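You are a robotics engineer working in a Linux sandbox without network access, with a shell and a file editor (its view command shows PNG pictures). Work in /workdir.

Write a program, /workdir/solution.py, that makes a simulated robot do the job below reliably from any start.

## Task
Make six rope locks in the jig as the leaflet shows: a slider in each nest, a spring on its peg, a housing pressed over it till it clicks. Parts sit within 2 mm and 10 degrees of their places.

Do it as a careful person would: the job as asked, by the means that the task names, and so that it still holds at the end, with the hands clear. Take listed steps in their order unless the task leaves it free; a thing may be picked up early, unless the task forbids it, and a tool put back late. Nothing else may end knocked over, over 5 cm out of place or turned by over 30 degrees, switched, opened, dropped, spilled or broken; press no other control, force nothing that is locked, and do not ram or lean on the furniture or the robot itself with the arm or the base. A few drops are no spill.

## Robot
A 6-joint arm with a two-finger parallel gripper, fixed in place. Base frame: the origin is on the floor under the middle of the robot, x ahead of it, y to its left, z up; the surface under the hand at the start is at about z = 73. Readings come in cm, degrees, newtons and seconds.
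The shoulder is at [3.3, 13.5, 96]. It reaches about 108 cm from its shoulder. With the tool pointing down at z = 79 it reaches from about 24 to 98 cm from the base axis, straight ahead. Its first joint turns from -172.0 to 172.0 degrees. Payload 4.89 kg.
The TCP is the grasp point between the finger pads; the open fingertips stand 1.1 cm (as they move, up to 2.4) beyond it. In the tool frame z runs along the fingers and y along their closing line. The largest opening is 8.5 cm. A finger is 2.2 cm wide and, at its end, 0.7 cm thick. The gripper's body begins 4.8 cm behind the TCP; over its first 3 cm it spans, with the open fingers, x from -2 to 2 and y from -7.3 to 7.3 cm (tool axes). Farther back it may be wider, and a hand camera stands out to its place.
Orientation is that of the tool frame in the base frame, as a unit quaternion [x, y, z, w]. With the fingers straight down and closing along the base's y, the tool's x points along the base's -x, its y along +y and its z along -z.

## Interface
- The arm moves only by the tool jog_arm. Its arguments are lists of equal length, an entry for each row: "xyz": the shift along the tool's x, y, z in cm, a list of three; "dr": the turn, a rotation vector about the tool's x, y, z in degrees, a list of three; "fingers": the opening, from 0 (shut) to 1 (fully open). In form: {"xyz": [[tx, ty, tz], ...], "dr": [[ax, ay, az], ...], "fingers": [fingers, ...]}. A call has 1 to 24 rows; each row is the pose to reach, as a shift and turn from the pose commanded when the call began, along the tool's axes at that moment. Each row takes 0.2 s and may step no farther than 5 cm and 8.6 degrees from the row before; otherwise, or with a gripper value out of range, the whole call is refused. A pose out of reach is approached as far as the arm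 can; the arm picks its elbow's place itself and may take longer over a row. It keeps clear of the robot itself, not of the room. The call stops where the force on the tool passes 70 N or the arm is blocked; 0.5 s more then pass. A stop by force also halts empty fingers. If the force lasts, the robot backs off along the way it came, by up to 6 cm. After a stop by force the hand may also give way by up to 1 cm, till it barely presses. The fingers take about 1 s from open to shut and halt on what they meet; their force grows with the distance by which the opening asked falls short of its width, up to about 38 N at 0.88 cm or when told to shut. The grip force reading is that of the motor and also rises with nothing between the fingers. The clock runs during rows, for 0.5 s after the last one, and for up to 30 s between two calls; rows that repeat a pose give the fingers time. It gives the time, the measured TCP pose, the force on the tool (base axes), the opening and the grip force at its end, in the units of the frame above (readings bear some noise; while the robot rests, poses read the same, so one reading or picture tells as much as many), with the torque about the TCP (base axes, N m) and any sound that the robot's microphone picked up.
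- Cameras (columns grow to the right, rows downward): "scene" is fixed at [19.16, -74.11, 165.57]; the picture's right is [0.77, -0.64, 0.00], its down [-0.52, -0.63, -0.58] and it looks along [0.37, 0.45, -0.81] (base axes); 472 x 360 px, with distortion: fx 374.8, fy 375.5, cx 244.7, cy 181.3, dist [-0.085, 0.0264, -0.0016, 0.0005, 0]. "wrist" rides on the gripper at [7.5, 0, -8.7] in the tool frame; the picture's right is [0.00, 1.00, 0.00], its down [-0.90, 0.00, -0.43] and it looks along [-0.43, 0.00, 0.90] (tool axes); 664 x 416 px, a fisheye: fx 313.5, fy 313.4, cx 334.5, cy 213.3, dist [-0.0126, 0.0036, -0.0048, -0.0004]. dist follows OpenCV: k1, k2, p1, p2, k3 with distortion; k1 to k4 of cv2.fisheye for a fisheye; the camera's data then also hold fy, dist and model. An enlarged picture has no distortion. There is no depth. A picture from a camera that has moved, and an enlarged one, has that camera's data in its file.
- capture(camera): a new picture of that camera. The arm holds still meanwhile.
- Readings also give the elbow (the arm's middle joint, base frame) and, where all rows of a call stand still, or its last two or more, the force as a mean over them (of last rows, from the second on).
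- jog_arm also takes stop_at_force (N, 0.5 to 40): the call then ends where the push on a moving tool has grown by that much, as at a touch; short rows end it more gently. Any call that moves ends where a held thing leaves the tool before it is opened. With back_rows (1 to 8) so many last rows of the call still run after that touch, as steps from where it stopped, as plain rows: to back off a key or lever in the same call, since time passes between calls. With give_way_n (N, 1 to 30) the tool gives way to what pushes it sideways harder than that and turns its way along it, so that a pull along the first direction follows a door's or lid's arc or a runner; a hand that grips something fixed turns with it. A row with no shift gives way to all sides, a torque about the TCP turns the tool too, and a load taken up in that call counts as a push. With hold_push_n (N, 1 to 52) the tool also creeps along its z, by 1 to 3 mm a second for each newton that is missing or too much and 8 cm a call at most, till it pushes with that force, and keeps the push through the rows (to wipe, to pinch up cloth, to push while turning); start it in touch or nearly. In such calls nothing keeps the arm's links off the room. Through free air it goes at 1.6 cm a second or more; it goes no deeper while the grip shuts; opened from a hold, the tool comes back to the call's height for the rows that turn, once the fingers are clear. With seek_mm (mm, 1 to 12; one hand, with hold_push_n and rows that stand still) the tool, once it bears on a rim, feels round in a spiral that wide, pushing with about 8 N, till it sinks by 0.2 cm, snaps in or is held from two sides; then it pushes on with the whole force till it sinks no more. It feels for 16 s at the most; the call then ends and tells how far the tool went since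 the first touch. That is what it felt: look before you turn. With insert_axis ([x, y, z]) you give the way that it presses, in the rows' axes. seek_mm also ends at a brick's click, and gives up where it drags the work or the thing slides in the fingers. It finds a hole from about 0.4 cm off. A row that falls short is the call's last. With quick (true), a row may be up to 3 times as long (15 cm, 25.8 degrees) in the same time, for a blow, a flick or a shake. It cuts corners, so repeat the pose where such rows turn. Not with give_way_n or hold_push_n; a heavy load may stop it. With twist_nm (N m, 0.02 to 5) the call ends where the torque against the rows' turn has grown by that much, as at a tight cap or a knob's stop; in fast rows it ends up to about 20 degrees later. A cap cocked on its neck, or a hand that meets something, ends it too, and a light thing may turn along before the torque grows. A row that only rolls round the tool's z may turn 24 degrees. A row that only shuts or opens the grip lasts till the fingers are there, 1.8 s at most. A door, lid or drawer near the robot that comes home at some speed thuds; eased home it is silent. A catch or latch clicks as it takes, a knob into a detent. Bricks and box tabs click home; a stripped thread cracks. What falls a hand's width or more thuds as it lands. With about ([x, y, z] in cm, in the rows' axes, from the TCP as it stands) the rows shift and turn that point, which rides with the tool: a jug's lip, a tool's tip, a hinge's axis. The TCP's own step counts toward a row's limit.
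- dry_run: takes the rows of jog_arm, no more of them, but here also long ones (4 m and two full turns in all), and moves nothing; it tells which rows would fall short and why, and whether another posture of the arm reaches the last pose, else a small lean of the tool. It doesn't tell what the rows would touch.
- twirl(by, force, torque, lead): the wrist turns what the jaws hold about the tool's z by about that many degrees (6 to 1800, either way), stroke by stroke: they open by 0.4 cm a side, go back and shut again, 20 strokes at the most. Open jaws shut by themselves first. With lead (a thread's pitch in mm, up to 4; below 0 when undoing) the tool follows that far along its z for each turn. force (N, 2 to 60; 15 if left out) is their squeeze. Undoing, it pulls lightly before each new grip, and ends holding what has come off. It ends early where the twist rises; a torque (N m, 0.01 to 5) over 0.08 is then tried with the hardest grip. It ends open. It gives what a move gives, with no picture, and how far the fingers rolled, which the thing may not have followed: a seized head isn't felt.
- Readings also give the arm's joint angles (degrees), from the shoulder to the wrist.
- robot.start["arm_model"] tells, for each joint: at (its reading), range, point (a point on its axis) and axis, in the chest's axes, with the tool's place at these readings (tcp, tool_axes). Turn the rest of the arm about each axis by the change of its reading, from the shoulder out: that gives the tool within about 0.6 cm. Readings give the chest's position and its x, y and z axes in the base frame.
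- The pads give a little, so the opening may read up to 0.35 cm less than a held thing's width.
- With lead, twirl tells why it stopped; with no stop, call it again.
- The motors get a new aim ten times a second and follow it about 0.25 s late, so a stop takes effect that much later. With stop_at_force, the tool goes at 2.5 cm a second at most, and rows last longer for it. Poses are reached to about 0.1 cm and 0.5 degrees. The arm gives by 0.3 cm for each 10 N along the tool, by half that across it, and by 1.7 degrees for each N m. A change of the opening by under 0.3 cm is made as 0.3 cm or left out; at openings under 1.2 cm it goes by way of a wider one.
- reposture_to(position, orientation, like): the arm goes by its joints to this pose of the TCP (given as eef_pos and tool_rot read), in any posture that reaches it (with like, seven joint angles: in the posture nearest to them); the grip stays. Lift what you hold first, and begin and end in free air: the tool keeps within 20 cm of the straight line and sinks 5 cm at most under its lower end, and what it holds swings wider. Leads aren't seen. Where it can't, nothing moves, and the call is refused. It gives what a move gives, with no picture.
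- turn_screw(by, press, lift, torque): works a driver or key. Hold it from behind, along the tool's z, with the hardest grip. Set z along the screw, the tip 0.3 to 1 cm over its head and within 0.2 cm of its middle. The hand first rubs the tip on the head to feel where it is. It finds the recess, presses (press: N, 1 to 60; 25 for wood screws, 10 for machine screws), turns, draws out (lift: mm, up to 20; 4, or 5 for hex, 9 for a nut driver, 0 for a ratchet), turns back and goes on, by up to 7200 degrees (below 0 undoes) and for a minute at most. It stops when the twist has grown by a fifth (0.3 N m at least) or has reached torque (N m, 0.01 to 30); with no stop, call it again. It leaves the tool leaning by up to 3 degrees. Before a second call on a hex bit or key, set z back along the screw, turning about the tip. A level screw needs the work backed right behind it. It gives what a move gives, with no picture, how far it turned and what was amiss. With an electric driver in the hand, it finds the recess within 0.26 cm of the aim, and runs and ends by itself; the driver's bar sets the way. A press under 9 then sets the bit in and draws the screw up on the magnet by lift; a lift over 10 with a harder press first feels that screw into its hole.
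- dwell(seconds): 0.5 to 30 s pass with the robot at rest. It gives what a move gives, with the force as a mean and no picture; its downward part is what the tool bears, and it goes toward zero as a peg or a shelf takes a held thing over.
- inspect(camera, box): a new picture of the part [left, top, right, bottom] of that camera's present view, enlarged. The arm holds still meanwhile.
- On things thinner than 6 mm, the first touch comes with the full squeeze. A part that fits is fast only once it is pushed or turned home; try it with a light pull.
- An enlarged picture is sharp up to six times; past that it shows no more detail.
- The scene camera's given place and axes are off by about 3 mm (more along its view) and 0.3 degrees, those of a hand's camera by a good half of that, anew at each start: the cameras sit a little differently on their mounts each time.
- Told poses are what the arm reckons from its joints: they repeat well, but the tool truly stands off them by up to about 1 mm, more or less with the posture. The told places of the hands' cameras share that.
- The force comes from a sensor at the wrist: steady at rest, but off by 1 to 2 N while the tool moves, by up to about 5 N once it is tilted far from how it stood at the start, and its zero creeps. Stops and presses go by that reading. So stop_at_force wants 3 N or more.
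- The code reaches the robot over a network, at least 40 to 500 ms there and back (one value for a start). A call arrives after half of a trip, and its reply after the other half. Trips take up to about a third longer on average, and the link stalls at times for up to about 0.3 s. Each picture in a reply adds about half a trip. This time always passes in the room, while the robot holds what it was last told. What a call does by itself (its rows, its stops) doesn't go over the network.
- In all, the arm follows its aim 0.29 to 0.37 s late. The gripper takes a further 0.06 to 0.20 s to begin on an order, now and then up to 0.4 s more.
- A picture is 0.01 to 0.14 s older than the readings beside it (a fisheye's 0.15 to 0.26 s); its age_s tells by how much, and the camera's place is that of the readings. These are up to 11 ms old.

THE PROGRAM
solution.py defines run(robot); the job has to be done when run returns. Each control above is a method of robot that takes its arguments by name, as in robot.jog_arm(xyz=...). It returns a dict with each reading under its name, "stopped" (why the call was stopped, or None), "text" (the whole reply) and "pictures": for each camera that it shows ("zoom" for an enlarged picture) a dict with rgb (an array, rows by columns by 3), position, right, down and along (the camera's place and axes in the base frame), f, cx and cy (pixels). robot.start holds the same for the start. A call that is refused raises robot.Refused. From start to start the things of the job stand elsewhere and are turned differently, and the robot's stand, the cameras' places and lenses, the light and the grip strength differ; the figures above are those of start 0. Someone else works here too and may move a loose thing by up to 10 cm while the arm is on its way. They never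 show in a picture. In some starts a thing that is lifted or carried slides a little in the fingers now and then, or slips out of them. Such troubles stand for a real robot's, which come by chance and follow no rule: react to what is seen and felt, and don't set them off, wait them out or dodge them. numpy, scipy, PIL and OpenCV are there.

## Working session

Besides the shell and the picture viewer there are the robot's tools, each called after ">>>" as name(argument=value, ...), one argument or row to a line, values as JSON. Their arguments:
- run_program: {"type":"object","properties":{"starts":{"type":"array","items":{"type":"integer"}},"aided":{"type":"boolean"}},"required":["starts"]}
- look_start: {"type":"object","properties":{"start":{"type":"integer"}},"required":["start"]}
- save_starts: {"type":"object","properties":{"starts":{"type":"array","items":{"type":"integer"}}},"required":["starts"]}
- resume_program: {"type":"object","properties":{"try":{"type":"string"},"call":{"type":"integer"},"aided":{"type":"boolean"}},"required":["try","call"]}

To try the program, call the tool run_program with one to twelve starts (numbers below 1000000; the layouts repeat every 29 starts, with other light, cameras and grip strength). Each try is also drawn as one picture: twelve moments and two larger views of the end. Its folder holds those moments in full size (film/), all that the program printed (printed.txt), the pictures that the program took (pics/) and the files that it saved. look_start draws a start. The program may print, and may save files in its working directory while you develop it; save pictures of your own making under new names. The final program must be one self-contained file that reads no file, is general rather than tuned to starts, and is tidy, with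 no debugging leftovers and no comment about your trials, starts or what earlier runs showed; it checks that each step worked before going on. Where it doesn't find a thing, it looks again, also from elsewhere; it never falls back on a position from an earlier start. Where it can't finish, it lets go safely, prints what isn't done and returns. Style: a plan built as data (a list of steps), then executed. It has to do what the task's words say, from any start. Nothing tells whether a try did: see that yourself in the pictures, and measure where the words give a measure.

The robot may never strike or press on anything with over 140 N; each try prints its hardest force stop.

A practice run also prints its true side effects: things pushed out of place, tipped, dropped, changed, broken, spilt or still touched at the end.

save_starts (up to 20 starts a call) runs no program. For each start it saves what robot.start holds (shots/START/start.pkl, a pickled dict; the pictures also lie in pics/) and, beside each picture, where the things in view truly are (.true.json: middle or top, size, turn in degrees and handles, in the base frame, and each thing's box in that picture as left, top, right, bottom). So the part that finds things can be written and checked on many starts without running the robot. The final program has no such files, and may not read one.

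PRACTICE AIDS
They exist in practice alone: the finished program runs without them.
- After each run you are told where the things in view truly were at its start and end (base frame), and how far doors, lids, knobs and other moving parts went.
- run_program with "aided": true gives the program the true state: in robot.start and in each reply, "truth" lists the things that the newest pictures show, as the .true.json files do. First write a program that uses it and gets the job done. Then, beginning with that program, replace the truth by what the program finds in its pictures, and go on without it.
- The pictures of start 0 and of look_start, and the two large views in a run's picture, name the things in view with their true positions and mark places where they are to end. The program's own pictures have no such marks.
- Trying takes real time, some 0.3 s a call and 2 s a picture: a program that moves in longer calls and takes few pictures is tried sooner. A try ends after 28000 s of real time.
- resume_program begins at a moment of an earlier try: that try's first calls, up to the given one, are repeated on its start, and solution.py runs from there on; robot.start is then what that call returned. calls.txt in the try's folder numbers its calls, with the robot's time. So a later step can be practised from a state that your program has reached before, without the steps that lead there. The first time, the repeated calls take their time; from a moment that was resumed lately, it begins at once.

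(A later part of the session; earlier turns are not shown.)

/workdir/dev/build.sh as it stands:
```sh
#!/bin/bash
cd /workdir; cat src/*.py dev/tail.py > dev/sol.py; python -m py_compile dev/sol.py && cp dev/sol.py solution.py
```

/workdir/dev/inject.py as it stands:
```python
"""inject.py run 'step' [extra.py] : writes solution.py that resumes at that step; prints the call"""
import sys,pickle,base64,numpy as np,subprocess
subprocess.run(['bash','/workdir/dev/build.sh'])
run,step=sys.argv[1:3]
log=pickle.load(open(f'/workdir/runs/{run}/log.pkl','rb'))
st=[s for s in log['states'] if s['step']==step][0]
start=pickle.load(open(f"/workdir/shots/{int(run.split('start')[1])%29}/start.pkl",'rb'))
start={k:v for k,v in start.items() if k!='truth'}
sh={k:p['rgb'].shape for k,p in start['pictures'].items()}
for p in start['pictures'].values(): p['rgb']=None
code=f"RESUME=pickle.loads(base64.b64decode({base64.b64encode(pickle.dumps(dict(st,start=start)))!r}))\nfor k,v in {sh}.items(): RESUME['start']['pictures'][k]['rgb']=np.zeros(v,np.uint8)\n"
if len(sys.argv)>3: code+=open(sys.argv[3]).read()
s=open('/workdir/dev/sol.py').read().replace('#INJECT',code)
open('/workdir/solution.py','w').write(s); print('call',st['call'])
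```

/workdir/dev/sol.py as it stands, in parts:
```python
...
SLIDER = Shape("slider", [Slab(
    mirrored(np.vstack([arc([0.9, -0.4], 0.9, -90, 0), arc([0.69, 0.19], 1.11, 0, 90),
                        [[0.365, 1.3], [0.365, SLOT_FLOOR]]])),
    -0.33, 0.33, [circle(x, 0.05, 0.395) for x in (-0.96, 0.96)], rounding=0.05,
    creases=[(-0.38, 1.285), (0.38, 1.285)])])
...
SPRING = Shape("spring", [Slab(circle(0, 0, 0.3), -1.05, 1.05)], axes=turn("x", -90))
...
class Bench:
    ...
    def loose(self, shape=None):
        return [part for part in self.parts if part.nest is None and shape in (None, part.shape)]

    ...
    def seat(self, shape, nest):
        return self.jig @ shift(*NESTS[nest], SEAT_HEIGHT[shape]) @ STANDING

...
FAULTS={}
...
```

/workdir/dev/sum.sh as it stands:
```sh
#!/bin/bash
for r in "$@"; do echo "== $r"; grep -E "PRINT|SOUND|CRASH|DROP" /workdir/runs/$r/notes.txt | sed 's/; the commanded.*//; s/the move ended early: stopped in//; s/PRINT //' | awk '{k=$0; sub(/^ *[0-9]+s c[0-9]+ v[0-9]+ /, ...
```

```bash
cd /workdir; cat src/40_bench.py; ls runs | tail -8
```

```text
# ---------------------------------------------------------------- what is on the table

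FLAT, UPSIDE_DOWN = np.eye(4), turn("x", -90)
LEVELS = (0.0, PLATE, 1.2, NEST_TOP)


def turned(attitude, period, step):
    return [turn("z", yaw) @ attitude for yaw in range(0, period, step)]


RESTING = turned(STANDING, 180, 10) + turned(FLAT, 360, 10) + turned(UPSIDE_DOWN, 180, 10)
LEANING = [pose for lean in (25, 50) for way in range(0, 360, 45)
           for pose in turned(turn(level(way), lean), 360, 15)]
LEANING += [pose for roll in range(30, 180, 30) for pose in turned(STANDING @ turn("z", roll), 360, 12)]
TILTS = [turn(level(way), lean) for lean in range(10, 60, 10) for way in range(0, 360, 15)]
COIL_LYING = turned(FLAT, 180, 12)
NOTHING = Fit(np.eye(4), 0.0, 0.0)
SURE = 0.72
STACK = (SLIDER, SPRING, HOUSING)
SEAT_HEIGHT = {SLIDER: 2.3, SPRING: 3.46, HOUSING: 3.26}


def best_of(fits):
    return max(fits, key=lambda found: found.score, default=NOTHING)


def witnesses(first, views, shape, pose):
    """The first view and up to two more that show the part well, from other sides."""
    chosen, hull = [first], place(pose, shape.hull[::9])

    def worth(view):
        parting = min(angle_between(view.eye - pose[:3, 3], other.eye - pose[:3, 3]) for other in chosen)
        return (view.shows(hull).mean() - 0.5) * min(parting, 30)
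    for _ in range(2):
        chosen += [view for view in [max(views, key=worth)] if worth(view) > 1]
    return chosen


def right_way_up(views, shape, pose):
    """The pose, turned over for a standing housing whose dark mouth, seen from above, lies on the other side."""
    rim = place(pose, list(itertools.product(np.linspace(-1, 1, 9), [1.33 * np.sign(pose[2, 1])],
                                             np.linspace(-0.55, 0.55, 23))))
    shades = [sample(view.image, view.project(rim)).reshape(9, 23, 3).mean((0, 2)) for view in views
              if view.shows(rim).all() and abs(unit(view.eye - pose[:3, 3]) @ pose[:3, 2]) < 0.5]
    if shape is not HOUSING or abs(pose[2, 1]) < 0.9 or not shades:
        return pose
    gapes = min(shade[8:15].mean() / shade.max() for shade in shades) < 0.66
    return pose @ turn("x", 180) if gapes == (pose[2, 1] > 0) else pose


@dataclass(eq=False)
class Part:
    """A part on the bench: loose, or in a nest, where a housing may still stand `proud` of its seat."""
    shape: Shape
    pose: np.ndarray
    score: float = 1.0
    nest: int = None
    proud: bool = False

    @property
    def centre(self):
        return self.pose[:3, 3]

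    @property
    def upright(self):
        return angle_between(self.pose[:3, 1], UP) < 3

    @property
    def standing(self):
        """Whether it stands on its edge or end, roughly, and either way up."""
        return abs(self.pose[2, 1]) > 0.9


class Bench:
    """The jig, the other fixtures and the parts, with a map of their heights over the table."""
    CELL, CORNER, SIZE = 0.1, np.array([-80.0, -60.0]), np.array([1600, 1100])
    FRONT, BACK, SIDE = -38.0, 25.5, 60.0
    BACKDROP = ((BACK, 17.0), (32.0, 90.0))

    def __init__(self, jig):
        self.jig, self.table, self.to_jig = jig, jig[2, 3], inverse(jig)
        self.fixtures, self.parts = [], []
        self.ground = np.zeros(self.SIZE[::-1], np.float32)
        for depth, height in self.BACKDROP:
            self.ground[int((depth - self.CORNER[1]) / self.CELL):] = height
        self.add_fixture(JIG, jig)

    # ---- heights

    def _cells(self, points):
        local = place(self.to_jig, points)
        cells = np.clip(((local[..., :2] - self.CORNER) / self.CELL).astype(int), 1, self.SIZE - 2)
        return cells[..., 1], cells[..., 0], local[..., 2]

    def _stamp(self, heights, shape, pose):
        rows, columns, z = self._cells(place(pose, shape.cloud))
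        for down, across in itertools.product((0, 1), repeat=2):
            np.maximum.at(heights, (rows + down, columns + across), z.astype(np.float32))

    def add_fixture(self, shape, pose):
        self.fixtures.append((shape, pose))
        self._stamp(self.ground, shape, pose)
        self.ground = cv2.morphologyEx(self.ground, cv2.MORPH_CLOSE, np.ones((3, 3)))
        self.shrunk, self.swollen = cv2.erode(self.ground, np.ones((7, 7))), cv2.dilate(self.ground, np.ones((3, 3)))

    def heights(self, parts):
        heights = self.ground.copy()
        for part in parts:
            self._stamp(heights, part.shape, part.pose)
        return heights

    def clearance(self, heights, points):
        """How far each point is above what lies under it."""
        rows, columns, z = self._cells(points)
        return z - heights[rows, columns]

    def screen(self, eye, points, surely=True):
        """Which points a fixture hides from the eye, surely or perhaps."""
        rays = (eye - points) / (eye[2] - points[:, 2:])
        along = points + rays * np.array([0.05, 0.3, 0.6, 0.9, 1.3])[:, None, None]
        return (self.clearance(self.shrunk if surely else self.ground, along) < 0).any(0)

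    def loose(self, shape=None):
        return [part for part in self.parts if part.nest is None and shape in (None, part.shape)]

    def count(self, shape, least=0.0):
        return sum(part.shape is shape and part.score > least for part in self.parts)

    def complete(self, least=0.0):
        return all(self.count(shape, least) >= len(NESTS) for shape in STACK)

    def levels(self, pose):
        """The heights of the level surfaces round about the pose."""
        row, column, _ = self._cells(pose[:3, 3])
        near = self.ground[max(row - 20, 0):row + 21, max(column - 20, 0):column + 21]
        return [height for height in LEVELS if (abs(near - height) < 0.05).any()]

    def resting(self, eye, shape, pose, levels):
        """Those poses on the line of sight, bottom at one of the levels, where the part neither sinks nor hovers."""
        ray = (pose[:3, 3] - eye) / (eye[2] - pose[2, 3])
        moves = np.outer(shape.bottom(pose) - self.table - np.asarray(levels), ray)
        clouds = place(pose, shape.cloud[::5]) + moves[:, None]
        free = self.clearance(self.shrunk, clouds).min(1) > -0.1
        borne = self.clearance(self.swollen, clouds).min(1) < 0.1
        if shape is not HOUSING:
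            from_nests = place(self.to_jig, clouds)[:, None] - np.c_[NESTS, np.zeros(len(NESTS))][:, None]
            inside = (abs(from_nests[..., :2]) < NEST_ROOM).all(-1) & (from_nests[..., 2] > PLATE - 0.1)
            free |= ((inside | (from_nests[..., 2] > NEST_TOP)).all(-1) & inside.any(-1)).any(-1)
        return [shift(*move) @ pose for move in moves[free & borne]]

    # ---- fixtures

    def find_fixtures(self, views):
        maps = [EdgeMap(view, self.table + 1.2, 0.25) for view in views]
        searches = [(LEAFLET, (0, 16), 10, 12), (RACKS[0], (-22, 0), 12, 30), (RACKS[1], (22, 0), 12, 30),
                    (PEG_BAR, (35, 0), 12, 30)]
        for shape, spot, span, swing in searches:
            usual = self.jig @ shift(*spot)
            near = [edges for edges in maps if edges.view.shows(place(usual, shape.hull)).mean() > 0.2]
            matches = [edges.match(shape, usual @ turn("z", yaw), span, 150)
                       for edges in near for yaw in np.linspace(-swing, swing, 21)]
            if matches:
                prior, reaches = slack(1, 0.001, 0.001, 3), (0.5, 0.3, 0.15, 0.1)
                rough = fit(views, shape, max(matches, key=lambda m: m[0])[1], prior, reaches)
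                found = best_of(fit(views, shape, rough.pose @ shift(*step), prior, reaches[1:])
                                for step in itertools.product((0, -0.6, 0.6), repeat=2))
                note('fixture',shape.name,found.score) #DEV
                if found.score > 0.3:
                    self.add_fixture(shape, found.pose)
        if not any(shape is LEAFLET for shape, _ in self.fixtures):
            self.keep_off_leaflet()

    def keep_off_leaflet(self):
        """While the leaflet's place is not known, block all the room behind the jig that it might take."""
        for aside in (-4, 4):
            self._stamp(self.ground, LEAFLET, self.jig @ shift(aside, 12.5))

    def unexplained(self, view, parts):
        """A mask of the picture that marks the fixtures' straight edges and blanks all else that is known."""
        mask, grow = np.full_like(view.free, OPEN), 2 + 0.08 * view.typical_scale
        slabs = [(shape, slab, place(pose @ shape.axes, slab.corners()))
                 for shape, pose in self.fixtures for slab in shape.slabs]
        for _, slab, corners in slabs:
            small = np.ptp(slab.outline, axis=0).max() < 6
            for patch in [corners] if small else corners[BOX_SIDES]:
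                view.paint(mask, patch, EDGED, grow)
        for shape, slab, corners in slabs:
            if shape is LEAFLET or slab not in shape.seen:
                view.paint(mask, corners, BLANK, grow)
            else:
                for post in corner_posts(corners, 0.35 if slab.low else 0.0):
                    view.paint(mask, post, BLANK, grow - 1)
        view.paint(mask, place(self.jig, LETTERING), BLANK, grow)
        for part in parts:
            view.paint(mask, place(part.pose, part.shape.hull), BLANK, grow + 1)
        pixels = np.dstack(np.meshgrid(*(np.arange(2, n, 4) for n in mask.shape[::-1])))
        aside, depth, _ = np.moveaxis(place(self.to_jig, view.cast(pixels, self.table + 2)), -1, 0)
        on_table = (abs(aside) < self.SIDE) & (depth > self.FRONT) & (depth < self.BACK - 1)
        return mask * view.free * cv2.resize(np.uint8(on_table), mask.shape[::-1])

    # ---- parts

    def fit(self, *arguments):
        return fit(*arguments, screen=self.screen)

    def _polish(self, views, shape, rough):
        """Fit a slider or housing as it may rest: squarely on a level or, if that is clearly worse, leaning."""
        eye, reaches = views[0].eye, (0.25, 0.15, 0.08, 0.05)
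        axis = max([s * rough.pose[:3, k] for k in (1, 2) for s in (1, -1)], key=lambda v: v[2])
        lean, best = angle_between(axis, UP), NOTHING
        if lean < 25:
            square = frame(turn(np.cross(axis, UP), lean)[:3, :3] @ rough.pose[:3, :3], rough.pose[:3, 3])
            best = best_of(self.fit(views, shape, option, slack(1, 0.001, 0.001, 5), reaches)
                           for option in self.resting(eye, shape, square, self.levels(square)))
        if best.score < 0.85:
            options = self.resting(eye, shape, rough.pose, np.arange(0, 2, 0.1))[::4]
            leaning = best_of(self.fit(views, shape, option, slack(1, 0.2, 10, 8), (0.3,) + reaches)
                              for option in options)
            if leaning.score > best.score + (0.06 if self._propped(eye, shape, leaning.pose) else 0.25):
                best = Fit(leaning.pose, leaning.score - 0.06, leaning.share)
        return Fit(right_way_up(views, shape, best.pose), best.score, best.share)

    def _propped(self, eye, shape, pose):
        """Whether a fixture can hold the part in this leaning pose."""
        bottom, around = shape.bottom(pose), place(pose, 1.15 * shape.cloud[::5])
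        prop = (around[:, 2] - self.clearance(self.swollen, around)).max()
        return prop > bottom + 0.1 and bool(self.resting(eye, shape, pose, bottom - self.table + np.r_[-0.2, 0, 0.2]))

    def _match_solid(self, views, edges, spot):
        """Try the resting attitudes, then leaning ones, then tilts of the best so far, until one fits well."""
        view, best, tried = edges.view, Part(SLIDER, np.eye(4), 0.0), []
        for attitudes, count in ((RESTING, 5), (LEANING, 8), (TILTS, 12)):
            guesses = ([(best.shape, tilt @ frame(best.pose[:3, :3])) for tilt in TILTS] if attitudes is TILTS
                       else itertools.product((SLIDER, HOUSING), attitudes))
            matches = sorted((edges.match(shape, shift(*spot) @ attitude, 1.5) + (shape,)
                              for shape, attitude in guesses), key=lambda m: -m[0])
            roughs = [(self.fit([view], shape, pose, slack(1, 0.5, 12, 10), (0.25, 0.2, 0.12, 0.08, 0.05)), shape)
                      for score, pose, shape in matches[:count] if score > 0.42]
            for rough, shape in sorted(roughs, key=lambda r: -r[0].score):
                if rough.score > 0.5 and best.score < 0.8 and not any(same_pose(rough.pose, t, 0.3, 6) for t in tried):
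                    tried.append(rough.pose)
                    found = self._polish(witnesses(view, views, shape, rough.pose), shape, rough)
                    best = max(best, Part(shape, found.pose, found.credit), key=lambda part: part.score)
            if best.score > SURE or matches[0][0] < 0.38 or (attitudes is LEANING and not best.score):
                break
        return best

    def _match_coil(self, masks, view, spot):
        def borne_out(pose):
            fits = [find_coil(other, pose, 0.2, masks[other]) for other in witnesses(view, masks, SPRING, pose)]
            shares = np.array([found.share for found in fits]) + 1e-6
            return Fit(fits[0].pose, shares @ [found.score for found in fits] / shares.sum(), shares.sum())

        def match(attitudes):
            rough = best_of(find_coil(view, shift(*spot) @ attitude, 0.7, masks[view]) for attitude in attitudes)
            return best_of(map(borne_out, self.resting(view.eye, SPRING, rough.pose, self.levels(rough.pose))))
        found = match([STANDING])
        if found.score < SURE:
            lying = match(COIL_LYING)
            found = best_of([found, Fit(lying.pose, lying.score - 0.1, lying.share)])
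        return Part(SPRING, found.pose, found.credit)

    def _candidates(self, view, clue, mask, size, least):
        """Spots where the clue is dense, strongest first; the caller may blank more of the mask meanwhile."""
        radius, tried = size * view.typical_scale, np.ones_like(mask)
        for _ in range(20):
            small = cv2.resize(clue * (mask != BLANK), None, fx=0.25, fy=0.25, interpolation=cv2.INTER_AREA)
            density = cv2.resize(cv2.GaussianBlur(small, (0, 0), radius / 4), mask.shape[::-1]) * tried
            row, column = np.unravel_index(density.argmax(), density.shape)
            if density[row, column] < least:
                return
            cv2.circle(tried, (int(column), int(row)), int(2.2 * radius), 0, -1)
            yield view.cast([column, row], self.table + 1.3)

    def _admit(self, new):
        """Keep the better of two findings at one place, and drop a weak one that is one too many of its kind."""
        twins = [part for part in self.parts if (part.shape is SPRING) == (new.shape is SPRING)
                 and (part.nest is None or part.shape is new.shape)
                 and apart(new.pose, part.pose) < (0.8 if new.shape is SPRING else 1.3)]
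        if all(part.nest is None and part.score < new.score for part in twins):
            self.parts = [part for part in self.parts if part not in twins] + [new]
        weakest = min(self.loose(new.shape), key=lambda part: part.score, default=None)
        if self.count(new.shape) > len(NESTS) and weakest.score < 0.6:
            self.parts.remove(weakest)

    def study(self, views):
        """Add the parts that the pictures show."""
        masks = {view: np.uint8(self.unexplained(view, self.parts) == OPEN) for view in views}
        for view, mask in masks.items():
            edges = EdgeMap(view, self.table + 1.3, 0.1, mask)
            for spot in self._candidates(view, view.glitter, mask, 0.9, 0.13):
                self._consider(self._match_solid(masks, edges, spot), 0.5, view, masks)
        masks = {view: self.unexplained(view, self.parts) for view in views}
        for view, mask in masks.items():
            for spot in self._candidates(view, view.wire(mask), mask, 0.3, 0.3):
                self._consider(self._match_coil(masks, view, spot), 0.35, view, masks)

    def _consider(self, part, least, view, masks):
        """Admit a finding that is good enough and blank it in its view; a sure one is blanked in all views."""
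        if part.score > least:
            self._admit(part)
            for other in masks if part.score > SURE else [view]:
                other.paint(masks[other], place(part.pose, part.shape.hull), BLANK, 3 + 0.1 * other.typical_scale)

    def refit(self, part, view):
        """Find a loose part again, resting as before near its place; tells whether the picture bears it out."""
        mask = self.unexplained(view, [other for other in self.parts if other is not part])
        if part.shape is SPRING:
            half_hidden = not part.standing and self.screen(view.eye, place(part.pose, SPRING.hull), False).mean() > 0.2
            found, least = find_coil(view, part.pose, 0.05 if half_hidden else 0.7, mask), 0.2 if half_hidden else 0.35
        else:
            square = max(abs(part.pose[2, 1:3])) > 0.9999
            rough = EdgeMap(view, part.centre[2], 0.1, mask == OPEN).match(part.shape, part.pose, 0.7)[1]
            prior = slack(1, 0.001, 0.001, 5) if square else slack(1, 0.1, 3, 5)
            found = best_of(self.fit([view], part.shape, guess, prior, (0.2, 0.15, 0.1, 0.06, 0.04))
                            for guess in (rough, part.pose))
            least = 0.55
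        bottom = part.shape.bottom(found.pose) - self.table
        note('refit',part.shape.name,found.score,found.share,apart(found.pose,part.pose)) #DEV
        if found.score < least or found.share < 0.5 or not (
                self.resting(view.eye, part.shape, found.pose, bottom + np.r_[-0.2, 0, 0.2]) or part.score > SURE):
            return False
        part.pose = right_way_up([view], part.shape, found.pose)
        return True

    def review(self, views):
        """Forget the loose parts within sight, then find what is there now."""
        self.parts = [part for part in self.parts if part.nest is not None
                      or sum(view.shows(place(part.pose, part.shape.hull)).all() for view in views) < 2]
        self.study(views)

    # ---- nests

    def seat(self, shape, nest):
        return self.jig @ shift(*NESTS[nest], SEAT_HEIGHT[shape]) @ STANDING

    def stack(self, nest):
        """The parts in the nest, lowest first."""
        return sorted((part for part in self.parts if part.nest == nest), key=lambda part: STACK.index(part.shape))

    def restack(self, nest, stack):
        """Take these parts for what is in the nest, also in place of loose ones that were seen there."""
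        self.parts = [part for part in self.parts if part.nest != nest and not any(
            part.shape is other.shape and apart(part.pose, other.pose) < 0.6 for other in stack)] + stack

    def holds(self, shape, nest):
        return any(part.shape is shape and not part.proud for part in self.stack(nest))

    def fit_seated(self, view, shape, nest):
        return self.fit([view], shape, self.seat(shape, nest), slack(0.15, 0.001, 0.001, 0.5))

    def shows_spring(self, view, slider):
        """Whether the coils of a spring stand out of a slider at that pose."""
        spring, mask = raised(slider, SEAT_HEIGHT[SPRING] - SEAT_HEIGHT[SLIDER]), np.zeros_like(view.free)
        view.paint(mask, place(spring, SPRING.hull * [0.8, 0.1, 0.8] + [0, 0.95, 0]), 1)
        note('coil',view.busy[mask > 0].mean() if mask.any() else -1) #DEV
        return mask.any() and view.busy[mask > 0].mean() > 0.7

    def _find_stray(self, view, nest):
        """The likeliest slider or housing that lies on the nest, or is caught askew in line with it."""
        seat = self.seat(SLIDER, nest)
        edges = EdgeMap(view, seat[2, 3], 0.1)
        strays = [self._match_solid([view], edges, seat[:3, 3])]
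        for shape, roll in itertools.product((SLIDER, HOUSING), range(0, 360, 10)):
            rough = edges.match(shape, raised(self.seat(shape, nest), 0.5) @ turn("z", roll), 1.8)[1]
            ray = rough[:3, 3] - view.eye
            in_line = shift(*ray * ((seat - rough)[:3, 3] @ seat[:3, 2]) / (ray @ seat[:3, 2])) @ rough
            found = self.fit([view], shape, in_line, slack(0.05, 0.3, 5, 1), (0.25, 0.15, 0.1, 0.06, 0.04))
            if found.share > 0.5 and shape.bottom(found.pose) > self.table + PLATE - 0.2:
                strays.append(Part(shape, found.pose, 0.9 * found.score))
        return max(strays, key=lambda part: part.score)

    def read_nest(self, view, nest):
        """The parts that a picture of the nest's broad side shows in it, lowest first."""
        stack = [Part(shape, self.seat(shape, nest), nest=nest) for shape in STACK]
        slider = self.fit_seated(view, SLIDER, nest)
        housing = best_of(self.fit([view], HOUSING, raised(stack[2].pose, lift), slack(0.07, 0.2, 2, 1))
                          for lift in np.arange(0, 2.0, 0.3))
        note('read',nest,slider.score,housing.score,housing.pose[2,3]-stack[2].pose[2,3]) #DEV
        if housing.score > max(0.6, slider.score):
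            if housing.pose[2, 3] > stack[2].centre[2] + 0.45:
                stack[2].pose, stack[2].proud = housing.pose, True
            return stack
        if slider.score < SURE:
            stray = self._find_stray(view, nest)
            note('stray',stray.shape.name,stray.score,(inverse(stack[0].pose)@stray.pose)[:3,3],stray.pose[2,:3]) #DEV
            if stray.score > max(0.58, slider.score) and not same_pose(stray.pose, slider.pose, 0.5, 8):
                self._admit(stray)
                return self.stack(nest)[:STACK.index(stray.shape)]
        return stack[:1 + self.shows_spring(view, slider.pose)] if slider.score > 0.55 else []
037_start80
037_start81
038_start77
039_start87
039_start88
039_start95
039_start96
039_start98
```

```bash
cd /workdir/dev; N=60 bash sum.sh 039_start95 | tail -14; N=60 bash sum.sh 039_start98 | tail -10; N=60 bash sum.sh 039_start88 | tail -10; python inject.py 039_start95 'fit spring 6'; grep -n "step fit spring 6" -A22 ../runs/039_start95/notes.txt | cut -c1-150
```

```text
 834s c479 v113 DROP spring 2
 835s c482 v113 fit spring 3: the part has left the fingers
 882s c509 v119 DROP spring 2
 884s c512 v119 fit spring 3: the part has left the fingers
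 903s c524 v123 fit spring 3:  row 8: the held thing left the tool
 949s c550 v128 DROP spring 2
 951s c553 v128 fit spring 3: the part has left the fingers
 996s c581 v135 fit spring 4:  row 9: the held thing left the tool
1165s c691 v156 DROP spring 5
1167s c694 v156 fit spring 6: the part has left the fingers
1238s c721 v164 fit spring 6: the spring is not as it was seen before
1281s c739 v172 fit spring 6: there is no way to take the spring
      x4 more
1410s c770 v183 Not fitted: spring 6, housing 1, housing 2, housing 3, housing 4, housing 5, housing 6
 660s c317 v76 DROP spring 1
 662s c320 v76 fit spring 2: the part has left the fingers
 709s c351 v85 DROP spring 2
 712s c354 v85 fit spring 3: the part has left the fingers
 951s c482 v108 DROP spring 5
 954s c485 v108 fit spring 6: the part has left the fingers
1188s c613 v130 DROP housing 2
1190s c616 v130 fit housing 3: the part has left the fingers
1397s c725 v184 fit housing 3: no loose slider is in sight
1402s c727 v184 Not fitted: slider 3, spring 3, housing 3, housing 4, housing 5, housing 6
== 039_start88
 204s c65 v19 clear the jig:  row 10: the held thing left the tool
 256s c95 v27 DROP slider 1
 258s c98 v27 fit slider 2: the part has left the fingers
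 288s c115 v32 DROP slider 1
 290s c118 v32 fit slider 2: the part has left the fingers
 426s c196 v53 fit slider 2: the slider does not go on
 462s c214 v59 fit slider 2: the slider is not as it was seen before
      x3 more
 512s c244 v71 Not fitted: slider 2, slider 3, slider 4, slider 5, slider 6, spring 1, spring 2, spring 3, spring 4, spring 5, spring 6, hou
call 648
230:1100s c648 v151 step fit spring 6
231-1105s c650 v152 refit housing 0.95 1.00 0.06
232-1109s c653 v152 grip housing 4.17 4.20 [-0.05 0.05 0.00]
233-1117s c657 v152 set housing -0.02
234-1124s c661 v153 refit spring 0.77 1.00 0.05
235-1128s c664 v153 grip spring 0.60 0.59 [-0.04 0.02 0.12]
236-1135s c668 v153 set spring -0.04
237-1140s c672 v154 refit spring 0.88 1.00 0.07
238-1143s c675 v154 grip spring 0.60 0.59 [-0.14 0.04 -0.02]
239-1151s c679 v154 set spring 0.01
240-1154s c683 v155 refit spring 0.91 1.00 0.07
241-1157s c686 v155 grip spring 0.60 0.60 [-0.01 0.02 -0.04]
242-1162s c689 v156 seat spring 0.82 0.67 [0.03 0.00 0.02]
243-1165s c691 v156 DROP spring 5
244-1167s c694 v156 PRINT fit spring 6: the part has left the fingers
245-1177s c700 v159 read 5 0.82 0.25 0.30
246-1177s c700 v159 coil 0.00
247-1194s c703 v160 refit spring 0.62 1.00 0.25
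248-1202s c705 v161 refit spring 0.71 1.00 0.19
249-1211s c707 v162 refit spring 0.65 1.00 0.05
250-1221s c709 v163 refit spring 0.62 1.00 0.23
251-1225s c712 v163 grip spring 1.59 2.10 [0.13 0.01 0.08]
252-1230s c716 v163 set spring -0.10
```

```bash
cd /workdir/dev; cat > x.py <<'E'
def _s(job):
    job.doubts+= [job.bench.seat(SLIDER,5)[:3,3]]+[p.centre for p in job.bench.loose(SPRING)]
FAULTS['script']=_s; FAULTS['stop']='fit housing 1'
E
python inject.py 039_start95 'fit spring 6' x.py; sed -n 253,262p ../runs/039_start95/notes.txt | cut -c1-150
```

```text
call 648
1238s c721 v164 refit spring 0.00 1.00 0.30
1238s c721 v164 PRINT fit spring 6: the spring is not as it was seen before
1275s c739 v172 refit spring 0.67 1.00 0.05
1281s c739 v172 PRINT fit spring 6: there is no way to take the spring
1308s c746 v175 refit spring 0.69 1.00 0.06
1314s c746 v175 PRINT fit spring 6: there is no way to take the spring
1343s c754 v178 refit spring 0.69 1.00 0.04
1349s c754 v178 PRINT fit spring 6: there is no way to take the spring
1378s c762 v181 refit spring 0.67 1.00 0.05
1383s c762 v181 PRINT fit spring 6: there is no way to take the spring
```

>>> resume_program(
  try="039_start95",
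  call=739,
  aided=true,
)

```text
start 95: the program ran to its end; ended at 1844 s after 73 calls; force stops 0; side effects: none; picture: runs/040_start95/film.png
truly, at the start (base frame, cm): rope lock slider middle [66.2, -39.4, 75.3], turned 31.0 degrees; rope lock spring middle [65.6, -70.0, 74.0], turned 61.0 degrees; rope lock slider middle [54.4, -50.5, 74.3], turned -15.0 degrees; rope lock slider middle [59.9, -55.6, 75.5], turned 73.0 degrees; rope lock slider middle [78.3, -41.6, 74.3], turned 106.0 degrees; rope lock spring middle [62.3, -72.8, 74.0], turned -97.0 degrees; rope lock slider middle [82.7, -48.4, 74.3], turned 92.0 degrees; rope lock slider middle [73.3, -25.5, 75.3], turned 135.0 degrees; rope lock housing middle [58.7, -7.0, 74.4], turned -91.0 degrees; rope lock housing middle [48.7, -12.1, 73.6], turned 54.0 degrees; rope lock housing middle [67.6, -27.1, 74.6], turned -101.0 degrees; rope lock housing middle [78.3, -30.4, 73.6], turned 54.0 degrees; rope lock housing middle [56.1, -28.9, 73.6], turned -89.0 degrees; rope lock housing middle [75.9, 3.2, 73.6], turned 21.0 degrees; housing rack middle [67.6, -7.2, 73.9], turned -92.0 degrees
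truly, at the end (base frame, cm): rope lock slider middle [65.2, -29.0, 75.3], turned 90.0 degrees; rope lock spring middle [70.8, -22.6, 76.4], turned 129.0 degrees; rope lock slider middle [65.2, -35.4, 75.3], turned -90.0 degrees; rope lock spring middle [70.8, -29.0, 76.4], turned 67.0 degrees; rope lock slider middle [70.8, -22.6, 75.3], turned -90.0 degrees; rope lock spring middle [65.2, -22.7, 76.4], turned -179.0 degrees; rope lock slider middle [70.8, -35.3, 75.3], turned 90.0 degrees; rope lock spring middle [65.2, -35.4, 76.4], turned -74.0 degrees; rope lock slider middle [65.2, -22.6, 75.3], turned -90.0 degrees; rope lock spring middle [65.3, -29.0, 76.4], turned -65.0 degrees; rope lock slider middle [70.8, -29.0, 75.3], turned 90.0 degrees; rope lock spring middle [70.8, -35.4, 76.4], turned 129.0 degrees; rope lock housing middle [58.7, -7.0, 74.4], turned -91.0 degrees; rope lock housing middle [48.7, -12.1, 73.6], turned 54.0 degrees; rope lock housing middle [53.0, -45.0, 73.6], turned -151.0 degrees; rope lock housing middle [53.0, -21.1, 73.6], turned 30.0 degrees
221 MB; 1 setbacks;  179s c72 v17 PRINT Not fitted: housing 1, housing 2, housing 3, housing 4, housing 5, housing 6
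```

```bash
cd /workdir/dev; cut -c1-150 ../runs/040_start95/notes.txt; cat > x.py <<'E'
def _s(job):
    job.doubts+= [job.bench.seat(SLIDER,2)[:3,3]]
FAULTS['script']=_s; FAULTS['stop']='fit housing 4'
E
python inject.py 039_start98 'fit housing 3' x.py; grep -n "step fit housing 3" -A16 ../runs/039_start98/notes.txt | cut -c1-150
```

```text
   1s c0 v-1 step fit spring 6
  24s c11 v4 read 5 0.84 0.20 0.57
  24s c11 v4 coil 0.00
  50s c13 v5 refit spring 0.71 1.00 0.06
  55s c13 v5 PRINT fit spring 6: there is no way to take the spring
  91s c23 v7 shove spring 11.30 11.25 -0.03
 118s c35 v12 refit spring 0.84 1.00 0.07
 124s c38 v12 grip spring 0.60 0.59 [-0.02 0.00 0.14]
 135s c42 v12 set spring 0.00
 141s c46 v13 refit spring 0.86 1.00 0.08
 145s c49 v13 grip spring 0.60 0.59 [-0.07 0.02 0.11]
 154s c53 v13 set spring -0.06
 158s c57 v14 refit spring 0.90 1.00 0.07
 162s c60 v14 grip spring 0.60 0.60 [0.02 -0.02 0.03]
 168s c63 v15 seat spring 0.76 0.67 [0.03 0.00 0.02]
 171s c65 v16 hold spring 0.57 0.57 [0.01 0.02 -0.00]
 175s c67 v16 ins spring 0.00 0.00 -0.02 [0.04 -0.00] [0.80 1.10 2.40]
 178s c70 v17 coil 1.00
 179s c72 v17 PRINT Not fitted: housing 1, housing 2, housing 3, housing 4, housing 5, housing 6
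call 592
220:1151s c592 v127 step fit housing 3
221-1154s c594 v128 refit housing 0.92 1.00 0.02
222-1158s c597 v128 grip housing 4.16 4.20 [0.04 -0.04 -0.03]
223-1169s c601 v128 set housing 0.01
224-1174s c605 v129 refit housing 0.92 1.00 0.06
225-1178s c608 v129 grip housing 1.12 1.11 [0.04 -0.08 0.00]
226-1184s c611 v130 seat housing 0.91 0.94 [0.08 -0.00 -0.03]
227-1184s c611 v130 coil 1.00
228-1188s c613 v130 DROP housing 2
229-1190s c616 v130 PRINT fit housing 3: the part has left the fingers
230-1200s c622 v133 read 2 0.26 0.26 0.22
231-1200s c622 v133 stray 0.40 0.65 (np.float64(0.6190918893730498), np.float64(118.28456084723638))
232-1203s c624 v134 read 2 0.24 0.31 0.13
233-1203s c624 v134 stray 0.42 0.65 (np.float64(0.6126837046761593), np.float64(155.80999378464125))
234-1206s c626 v135 read 2 0.32 0.30 0.27
235-1206s c626 v135 stray 0.38 0.65 (np.float64(0.7972754703259313), np.float64(157.06031338243406))
236-1397s c725 v184 PRINT fit housing 3: no loose slider is in sight
```

>>> resume_program(
  try="039_start98",
  call=616,
  aided=true,
)

```text
start 98: the program ran to its end; ended at 1695 s after 45 calls; force stops 0; side effects: none; picture: runs/041_start98/film.png
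truly, at the start (base frame, cm): rope lock slider middle [66.9, -28.2, 74.3], turned -68.0 degrees; rope lock spring middle [43.2, -31.6, 74.0], turned -118.0 degrees; rope lock slider middle [70.7, -67.2, 74.3], turned 60.0 degrees; rope lock slider middle [70.7, -27.3, 74.3], turned -106.0 degrees; rope lock spring middle [45.1, -50.4, 74.0], turned -103.0 degrees; rope lock slider middle [52.6, -57.0, 75.5], turned -164.0 degrees; rope lock slider middle [71.3, -54.7, 74.3], turned -103.0 degrees; rope lock spring middle [44.1, -39.6, 74.0], turned 16.0 degrees; rope lock slider middle [58.0, -26.9, 75.3], turned -97.0 degrees; rope lock housing middle [40.9, -11.0, 73.6], turned 74.0 degrees; rope lock housing middle [40.1, 0.4, 73.6], turned 4.0 degrees; rope lock housing middle [72.0, -6.1, 73.6], turned -108.0 degrees; rope lock housing middle [45.3, -21.0, 73.6], turned -161.0 degrees; rope lock housing middle [70.4, -20.5, 73.6], turned 126.0 degrees; rope lock housing middle [66.8, -10.0, 74.4], turned 88.0 degrees; housing rack middle [58.0, -6.5, 73.9], turned -90.0 degrees
truly, at the end (base frame, cm): rope lock slider middle [55.2, -35.5, 75.3], turned 90.0 degrees; rope lock slider middle [55.2, -22.6, 75.3], turned 90.0 degrees; rope lock slider middle [60.8, -22.6, 75.3], turned -90.0 degrees; rope lock slider middle [60.8, -29.1, 75.3], turned 90.0 degrees; rope lock slider middle [55.2, -29.1, 75.3], turned -90.0 degrees; rope lock housing middle [60.8, -29.1, 76.3], turned -90.0 degrees; rope lock housing middle [60.8, -22.6, 76.3], turned 90.0 degrees; rope lock housing middle [72.0, -6.1, 73.6], turned -108.0 degrees; rope lock housing middle [60.8, -35.5, 76.3], turned 90.0 degrees; rope lock housing middle [70.4, -20.5, 73.6], turned 126.0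 degrees; rope lock housing middle [66.8, -10.0, 74.4], turned 88.0 degrees; housing rack middle [58.0, -6.5, 73.9], turned -90.0 degrees; rope lock leaflet middle [85.5, -27.7, 86.3], turned -89.0 degrees; slider rack middle [57.9, -51.3, 73.9], turned -99.0 degrees; cord cone middle [89.5, 2.0, 81.2], turned -90.0 degrees
206 MB; 1 setbacks;   87s c44 v10 PRINT Not fitted: housing 4, housing 5, housing 6
```

```bash
cd /workdir/dev; cut -c1-150 ../runs/041_start98/notes.txt; cat > x.py <<'E'
def _s(job):
    job.doubts+= [job.bench.seat(SLIDER,1)[:3,3]]
FAULTS['script']=_s; FAULTS['stop']='fit slider 4'
E
python inject.py 039_start88 'fit slider 2' x.py
```

```text
   1s c0 v-1 step fit housing 3
  11s c6 v2 read 2 0.27 0.27 0.24
  13s c6 v2 stray housing 0.86 [0.87 1.12 -0.02] [-0.28 0.96 0.02]
  25s c8 v3 refit housing 0.99 1.00 0.02
  32s c11 v3 grip housing 4.20 4.20 [-0.02 -0.00 -0.03]
  42s c15 v3 set housing 0.03
  47s c19 v4 refit housing 0.14 1.00 0.06
  47s c19 v4 PRINT fit housing 3: the housing is not as it was seen before
  58s c26 v7 refit housing 0.93 1.00 0.06
  61s c29 v7 grip housing 1.12 1.11 [-0.01 0.02 0.01]
  69s c32 v8 seat housing 0.93 0.94 [0.04 0.00 -0.01]
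  69s c32 v8 coil 0.99
  72s c34 v9 hold housing 0.88 0.88 [-0.05 0.04 0.00]
  77s c36 v9 ins housing 0.00 0.00 0.13 [-0.03 -0.01] [0.80 0.50 4.80]
  80s c38 v9 press 9.60 -0.01 True
  85s c42 v10 verify housing 0.87 1.00 [0.03 0.00 0.00]
  87s c44 v10 PRINT Not fitted: housing 4, housing 5, housing 6
call 85
```

>>> resume_program(
  try="039_start88",
  call=118,
  aided=true,
)

```text
start 88: the program ran to its end; ended at 475 s after 64 calls; force stops 0; side effects: none; picture: runs/042_start88/film.png
truly, at the start (base frame, cm): rope lock slider middle [63.2, -25.2, 75.3], turned -122.0 degrees; rope lock slider middle [46.9, -55.8, 74.3], turned 7.0 degrees; rope lock slider middle [74.8, -33.8, 74.3], turned -58.0 degrees; rope lock slider middle [60.8, -32.4, 75.3], turned -178.0 degrees; rope lock slider middle [50.3, -52.3, 74.3], turned -40.0 degrees; rope lock slider middle [60.4, -56.4, 75.5], turned 94.0 degrees; rope lock housing middle [48.5, -30.1, 73.6], turned 25.0 degrees; rope lock housing middle [68.3, 2.4, 73.6], turned -92.0 degrees; rope lock housing middle [63.2, 9.9, 73.6], turned -90.0 degrees; rope lock housing middle [72.5, -18.2, 73.6], turned -145.0 degrees; rope lock housing middle [39.4, -24.1, 73.6], turned 83.0 degrees; rope lock housing middle [76.5, -3.8, 73.6], turned 41.0 degrees
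truly, at the end (base frame, cm): rope lock slider middle [70.4, -18.5, 73.9], turned 113.0 degrees; rope lock slider middle [46.9, -55.8, 74.3], turned 7.0 degrees; rope lock slider middle [65.8, -35.4, 75.3], turned -90.0 degrees; rope lock spring middle [53.5, -37.0, 74.0], turned -157.0 degrees; rope lock slider middle [48.0, -45.0, 73.3], turned -91.0 degrees; rope lock slider middle [65.8, -22.7, 75.3], turned -90.0 degrees; rope lock spring middle [52.6, -17.8, 74.0], turned 67.0 degrees; rope lock slider middle [65.8, -29.0, 75.3], turned 90.0 degrees; rope lock housing middle [48.5, -30.1, 73.6], turned 25.0 degrees; rope lock housing middle [68.3, 2.4, 73.6], turned -92.0 degrees; rope lock housing middle [63.2, 9.9, 73.6], turned -90.0 degrees; rope lock housing middle [73.4, -17.8, 73.6], turned -146.0 degrees; rope lock housing middle [39.4, -24.1, 73.6], turned 83.0 degrees; rope lock housing middle [76.5, -3.8, 73.6], turned 41.0 degrees; housing rack middle [63.0, -6.5, 73.9], turned -90.0 degrees; rope lock leaflet middle [90.7, -30.1, 86.3], turned -91.0 degrees
203 MB; 2 setbacks;  112s c63 v17 PRINT Not fitted: slider 4, slider 5, slider 6, spring 1, spring 2, spring 3, spring 4, spring 5
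```

```bash
cd /workdir/dev; cut -c1-150 ../runs/042_start88/notes.txt | head -70
```

```text
   1s c0 v-1 step fit slider 2
  12s c6 v2 read 1 0.22 0.13 1.12
  13s c6 v2 stray slider 0.77 [-0.04 -0.17 0.21] [0.00 0.00 1.00]
  23s c8 v3 refit slider 0.88 1.00 0.03
  28s c11 v3 grip slider 3.60 3.60 [0.02 -0.05 -0.01]
  35s c15 v3 set slider -0.01
  40s c19 v4 refit slider 0.08 1.00 0.11
  40s c19 v4 PRINT fit slider 2: the slider is not as it was seen before
  51s c26 v7 refit slider 0.09 1.00 0.01
  51s c26 v7 PRINT fit slider 2: the slider is not as it was seen before
  66s c33 v10 refit slider 0.94 1.00 0.03
  70s c36 v10 grip slider 0.68 0.66 [0.00 -0.02 0.03]
  76s c39 v11 seat slider 1.00 1.00 [-0.00 -0.01 0.00]
  79s c41 v12 hold slider 0.90 0.93 [-0.05 -0.03 -0.00]
  83s c43 v12 ins slider 0.00 0.00 -0.03 [0.03 -0.02] [0.00 -0.20 2.60]
  86s c46 v13 verify slider 0.91 0.95 [0.02 -0.00 0.01]
  86s c46 v13 step fit slider 3
  89s c48 v14 refit slider 0.95 1.00 0.03
  93s c51 v14 grip slider 0.64 0.66 [0.01 0.03 -0.01]
 100s c54 v15 seat slider 1.00 1.00 [0.02 0.01 -0.00]
 103s c56 v16 hold slider 0.91 0.91 [-0.04 -0.02 -0.00]
 108s c58 v16 ins slider 0.00 0.00 -0.02 [0.01 0.01] [-0.50 0.90 2.70]
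 111s c61 v17 verify slider 0.93 0.95 [0.07 -0.00 0.01]
 112s c63 v17 PRINT Not fitted: slider 4, slider 5, slider 6, spring 1, spring 2, spring 3, spring 4, spring 5, spring 6, housing 1, housing 2, housin
```

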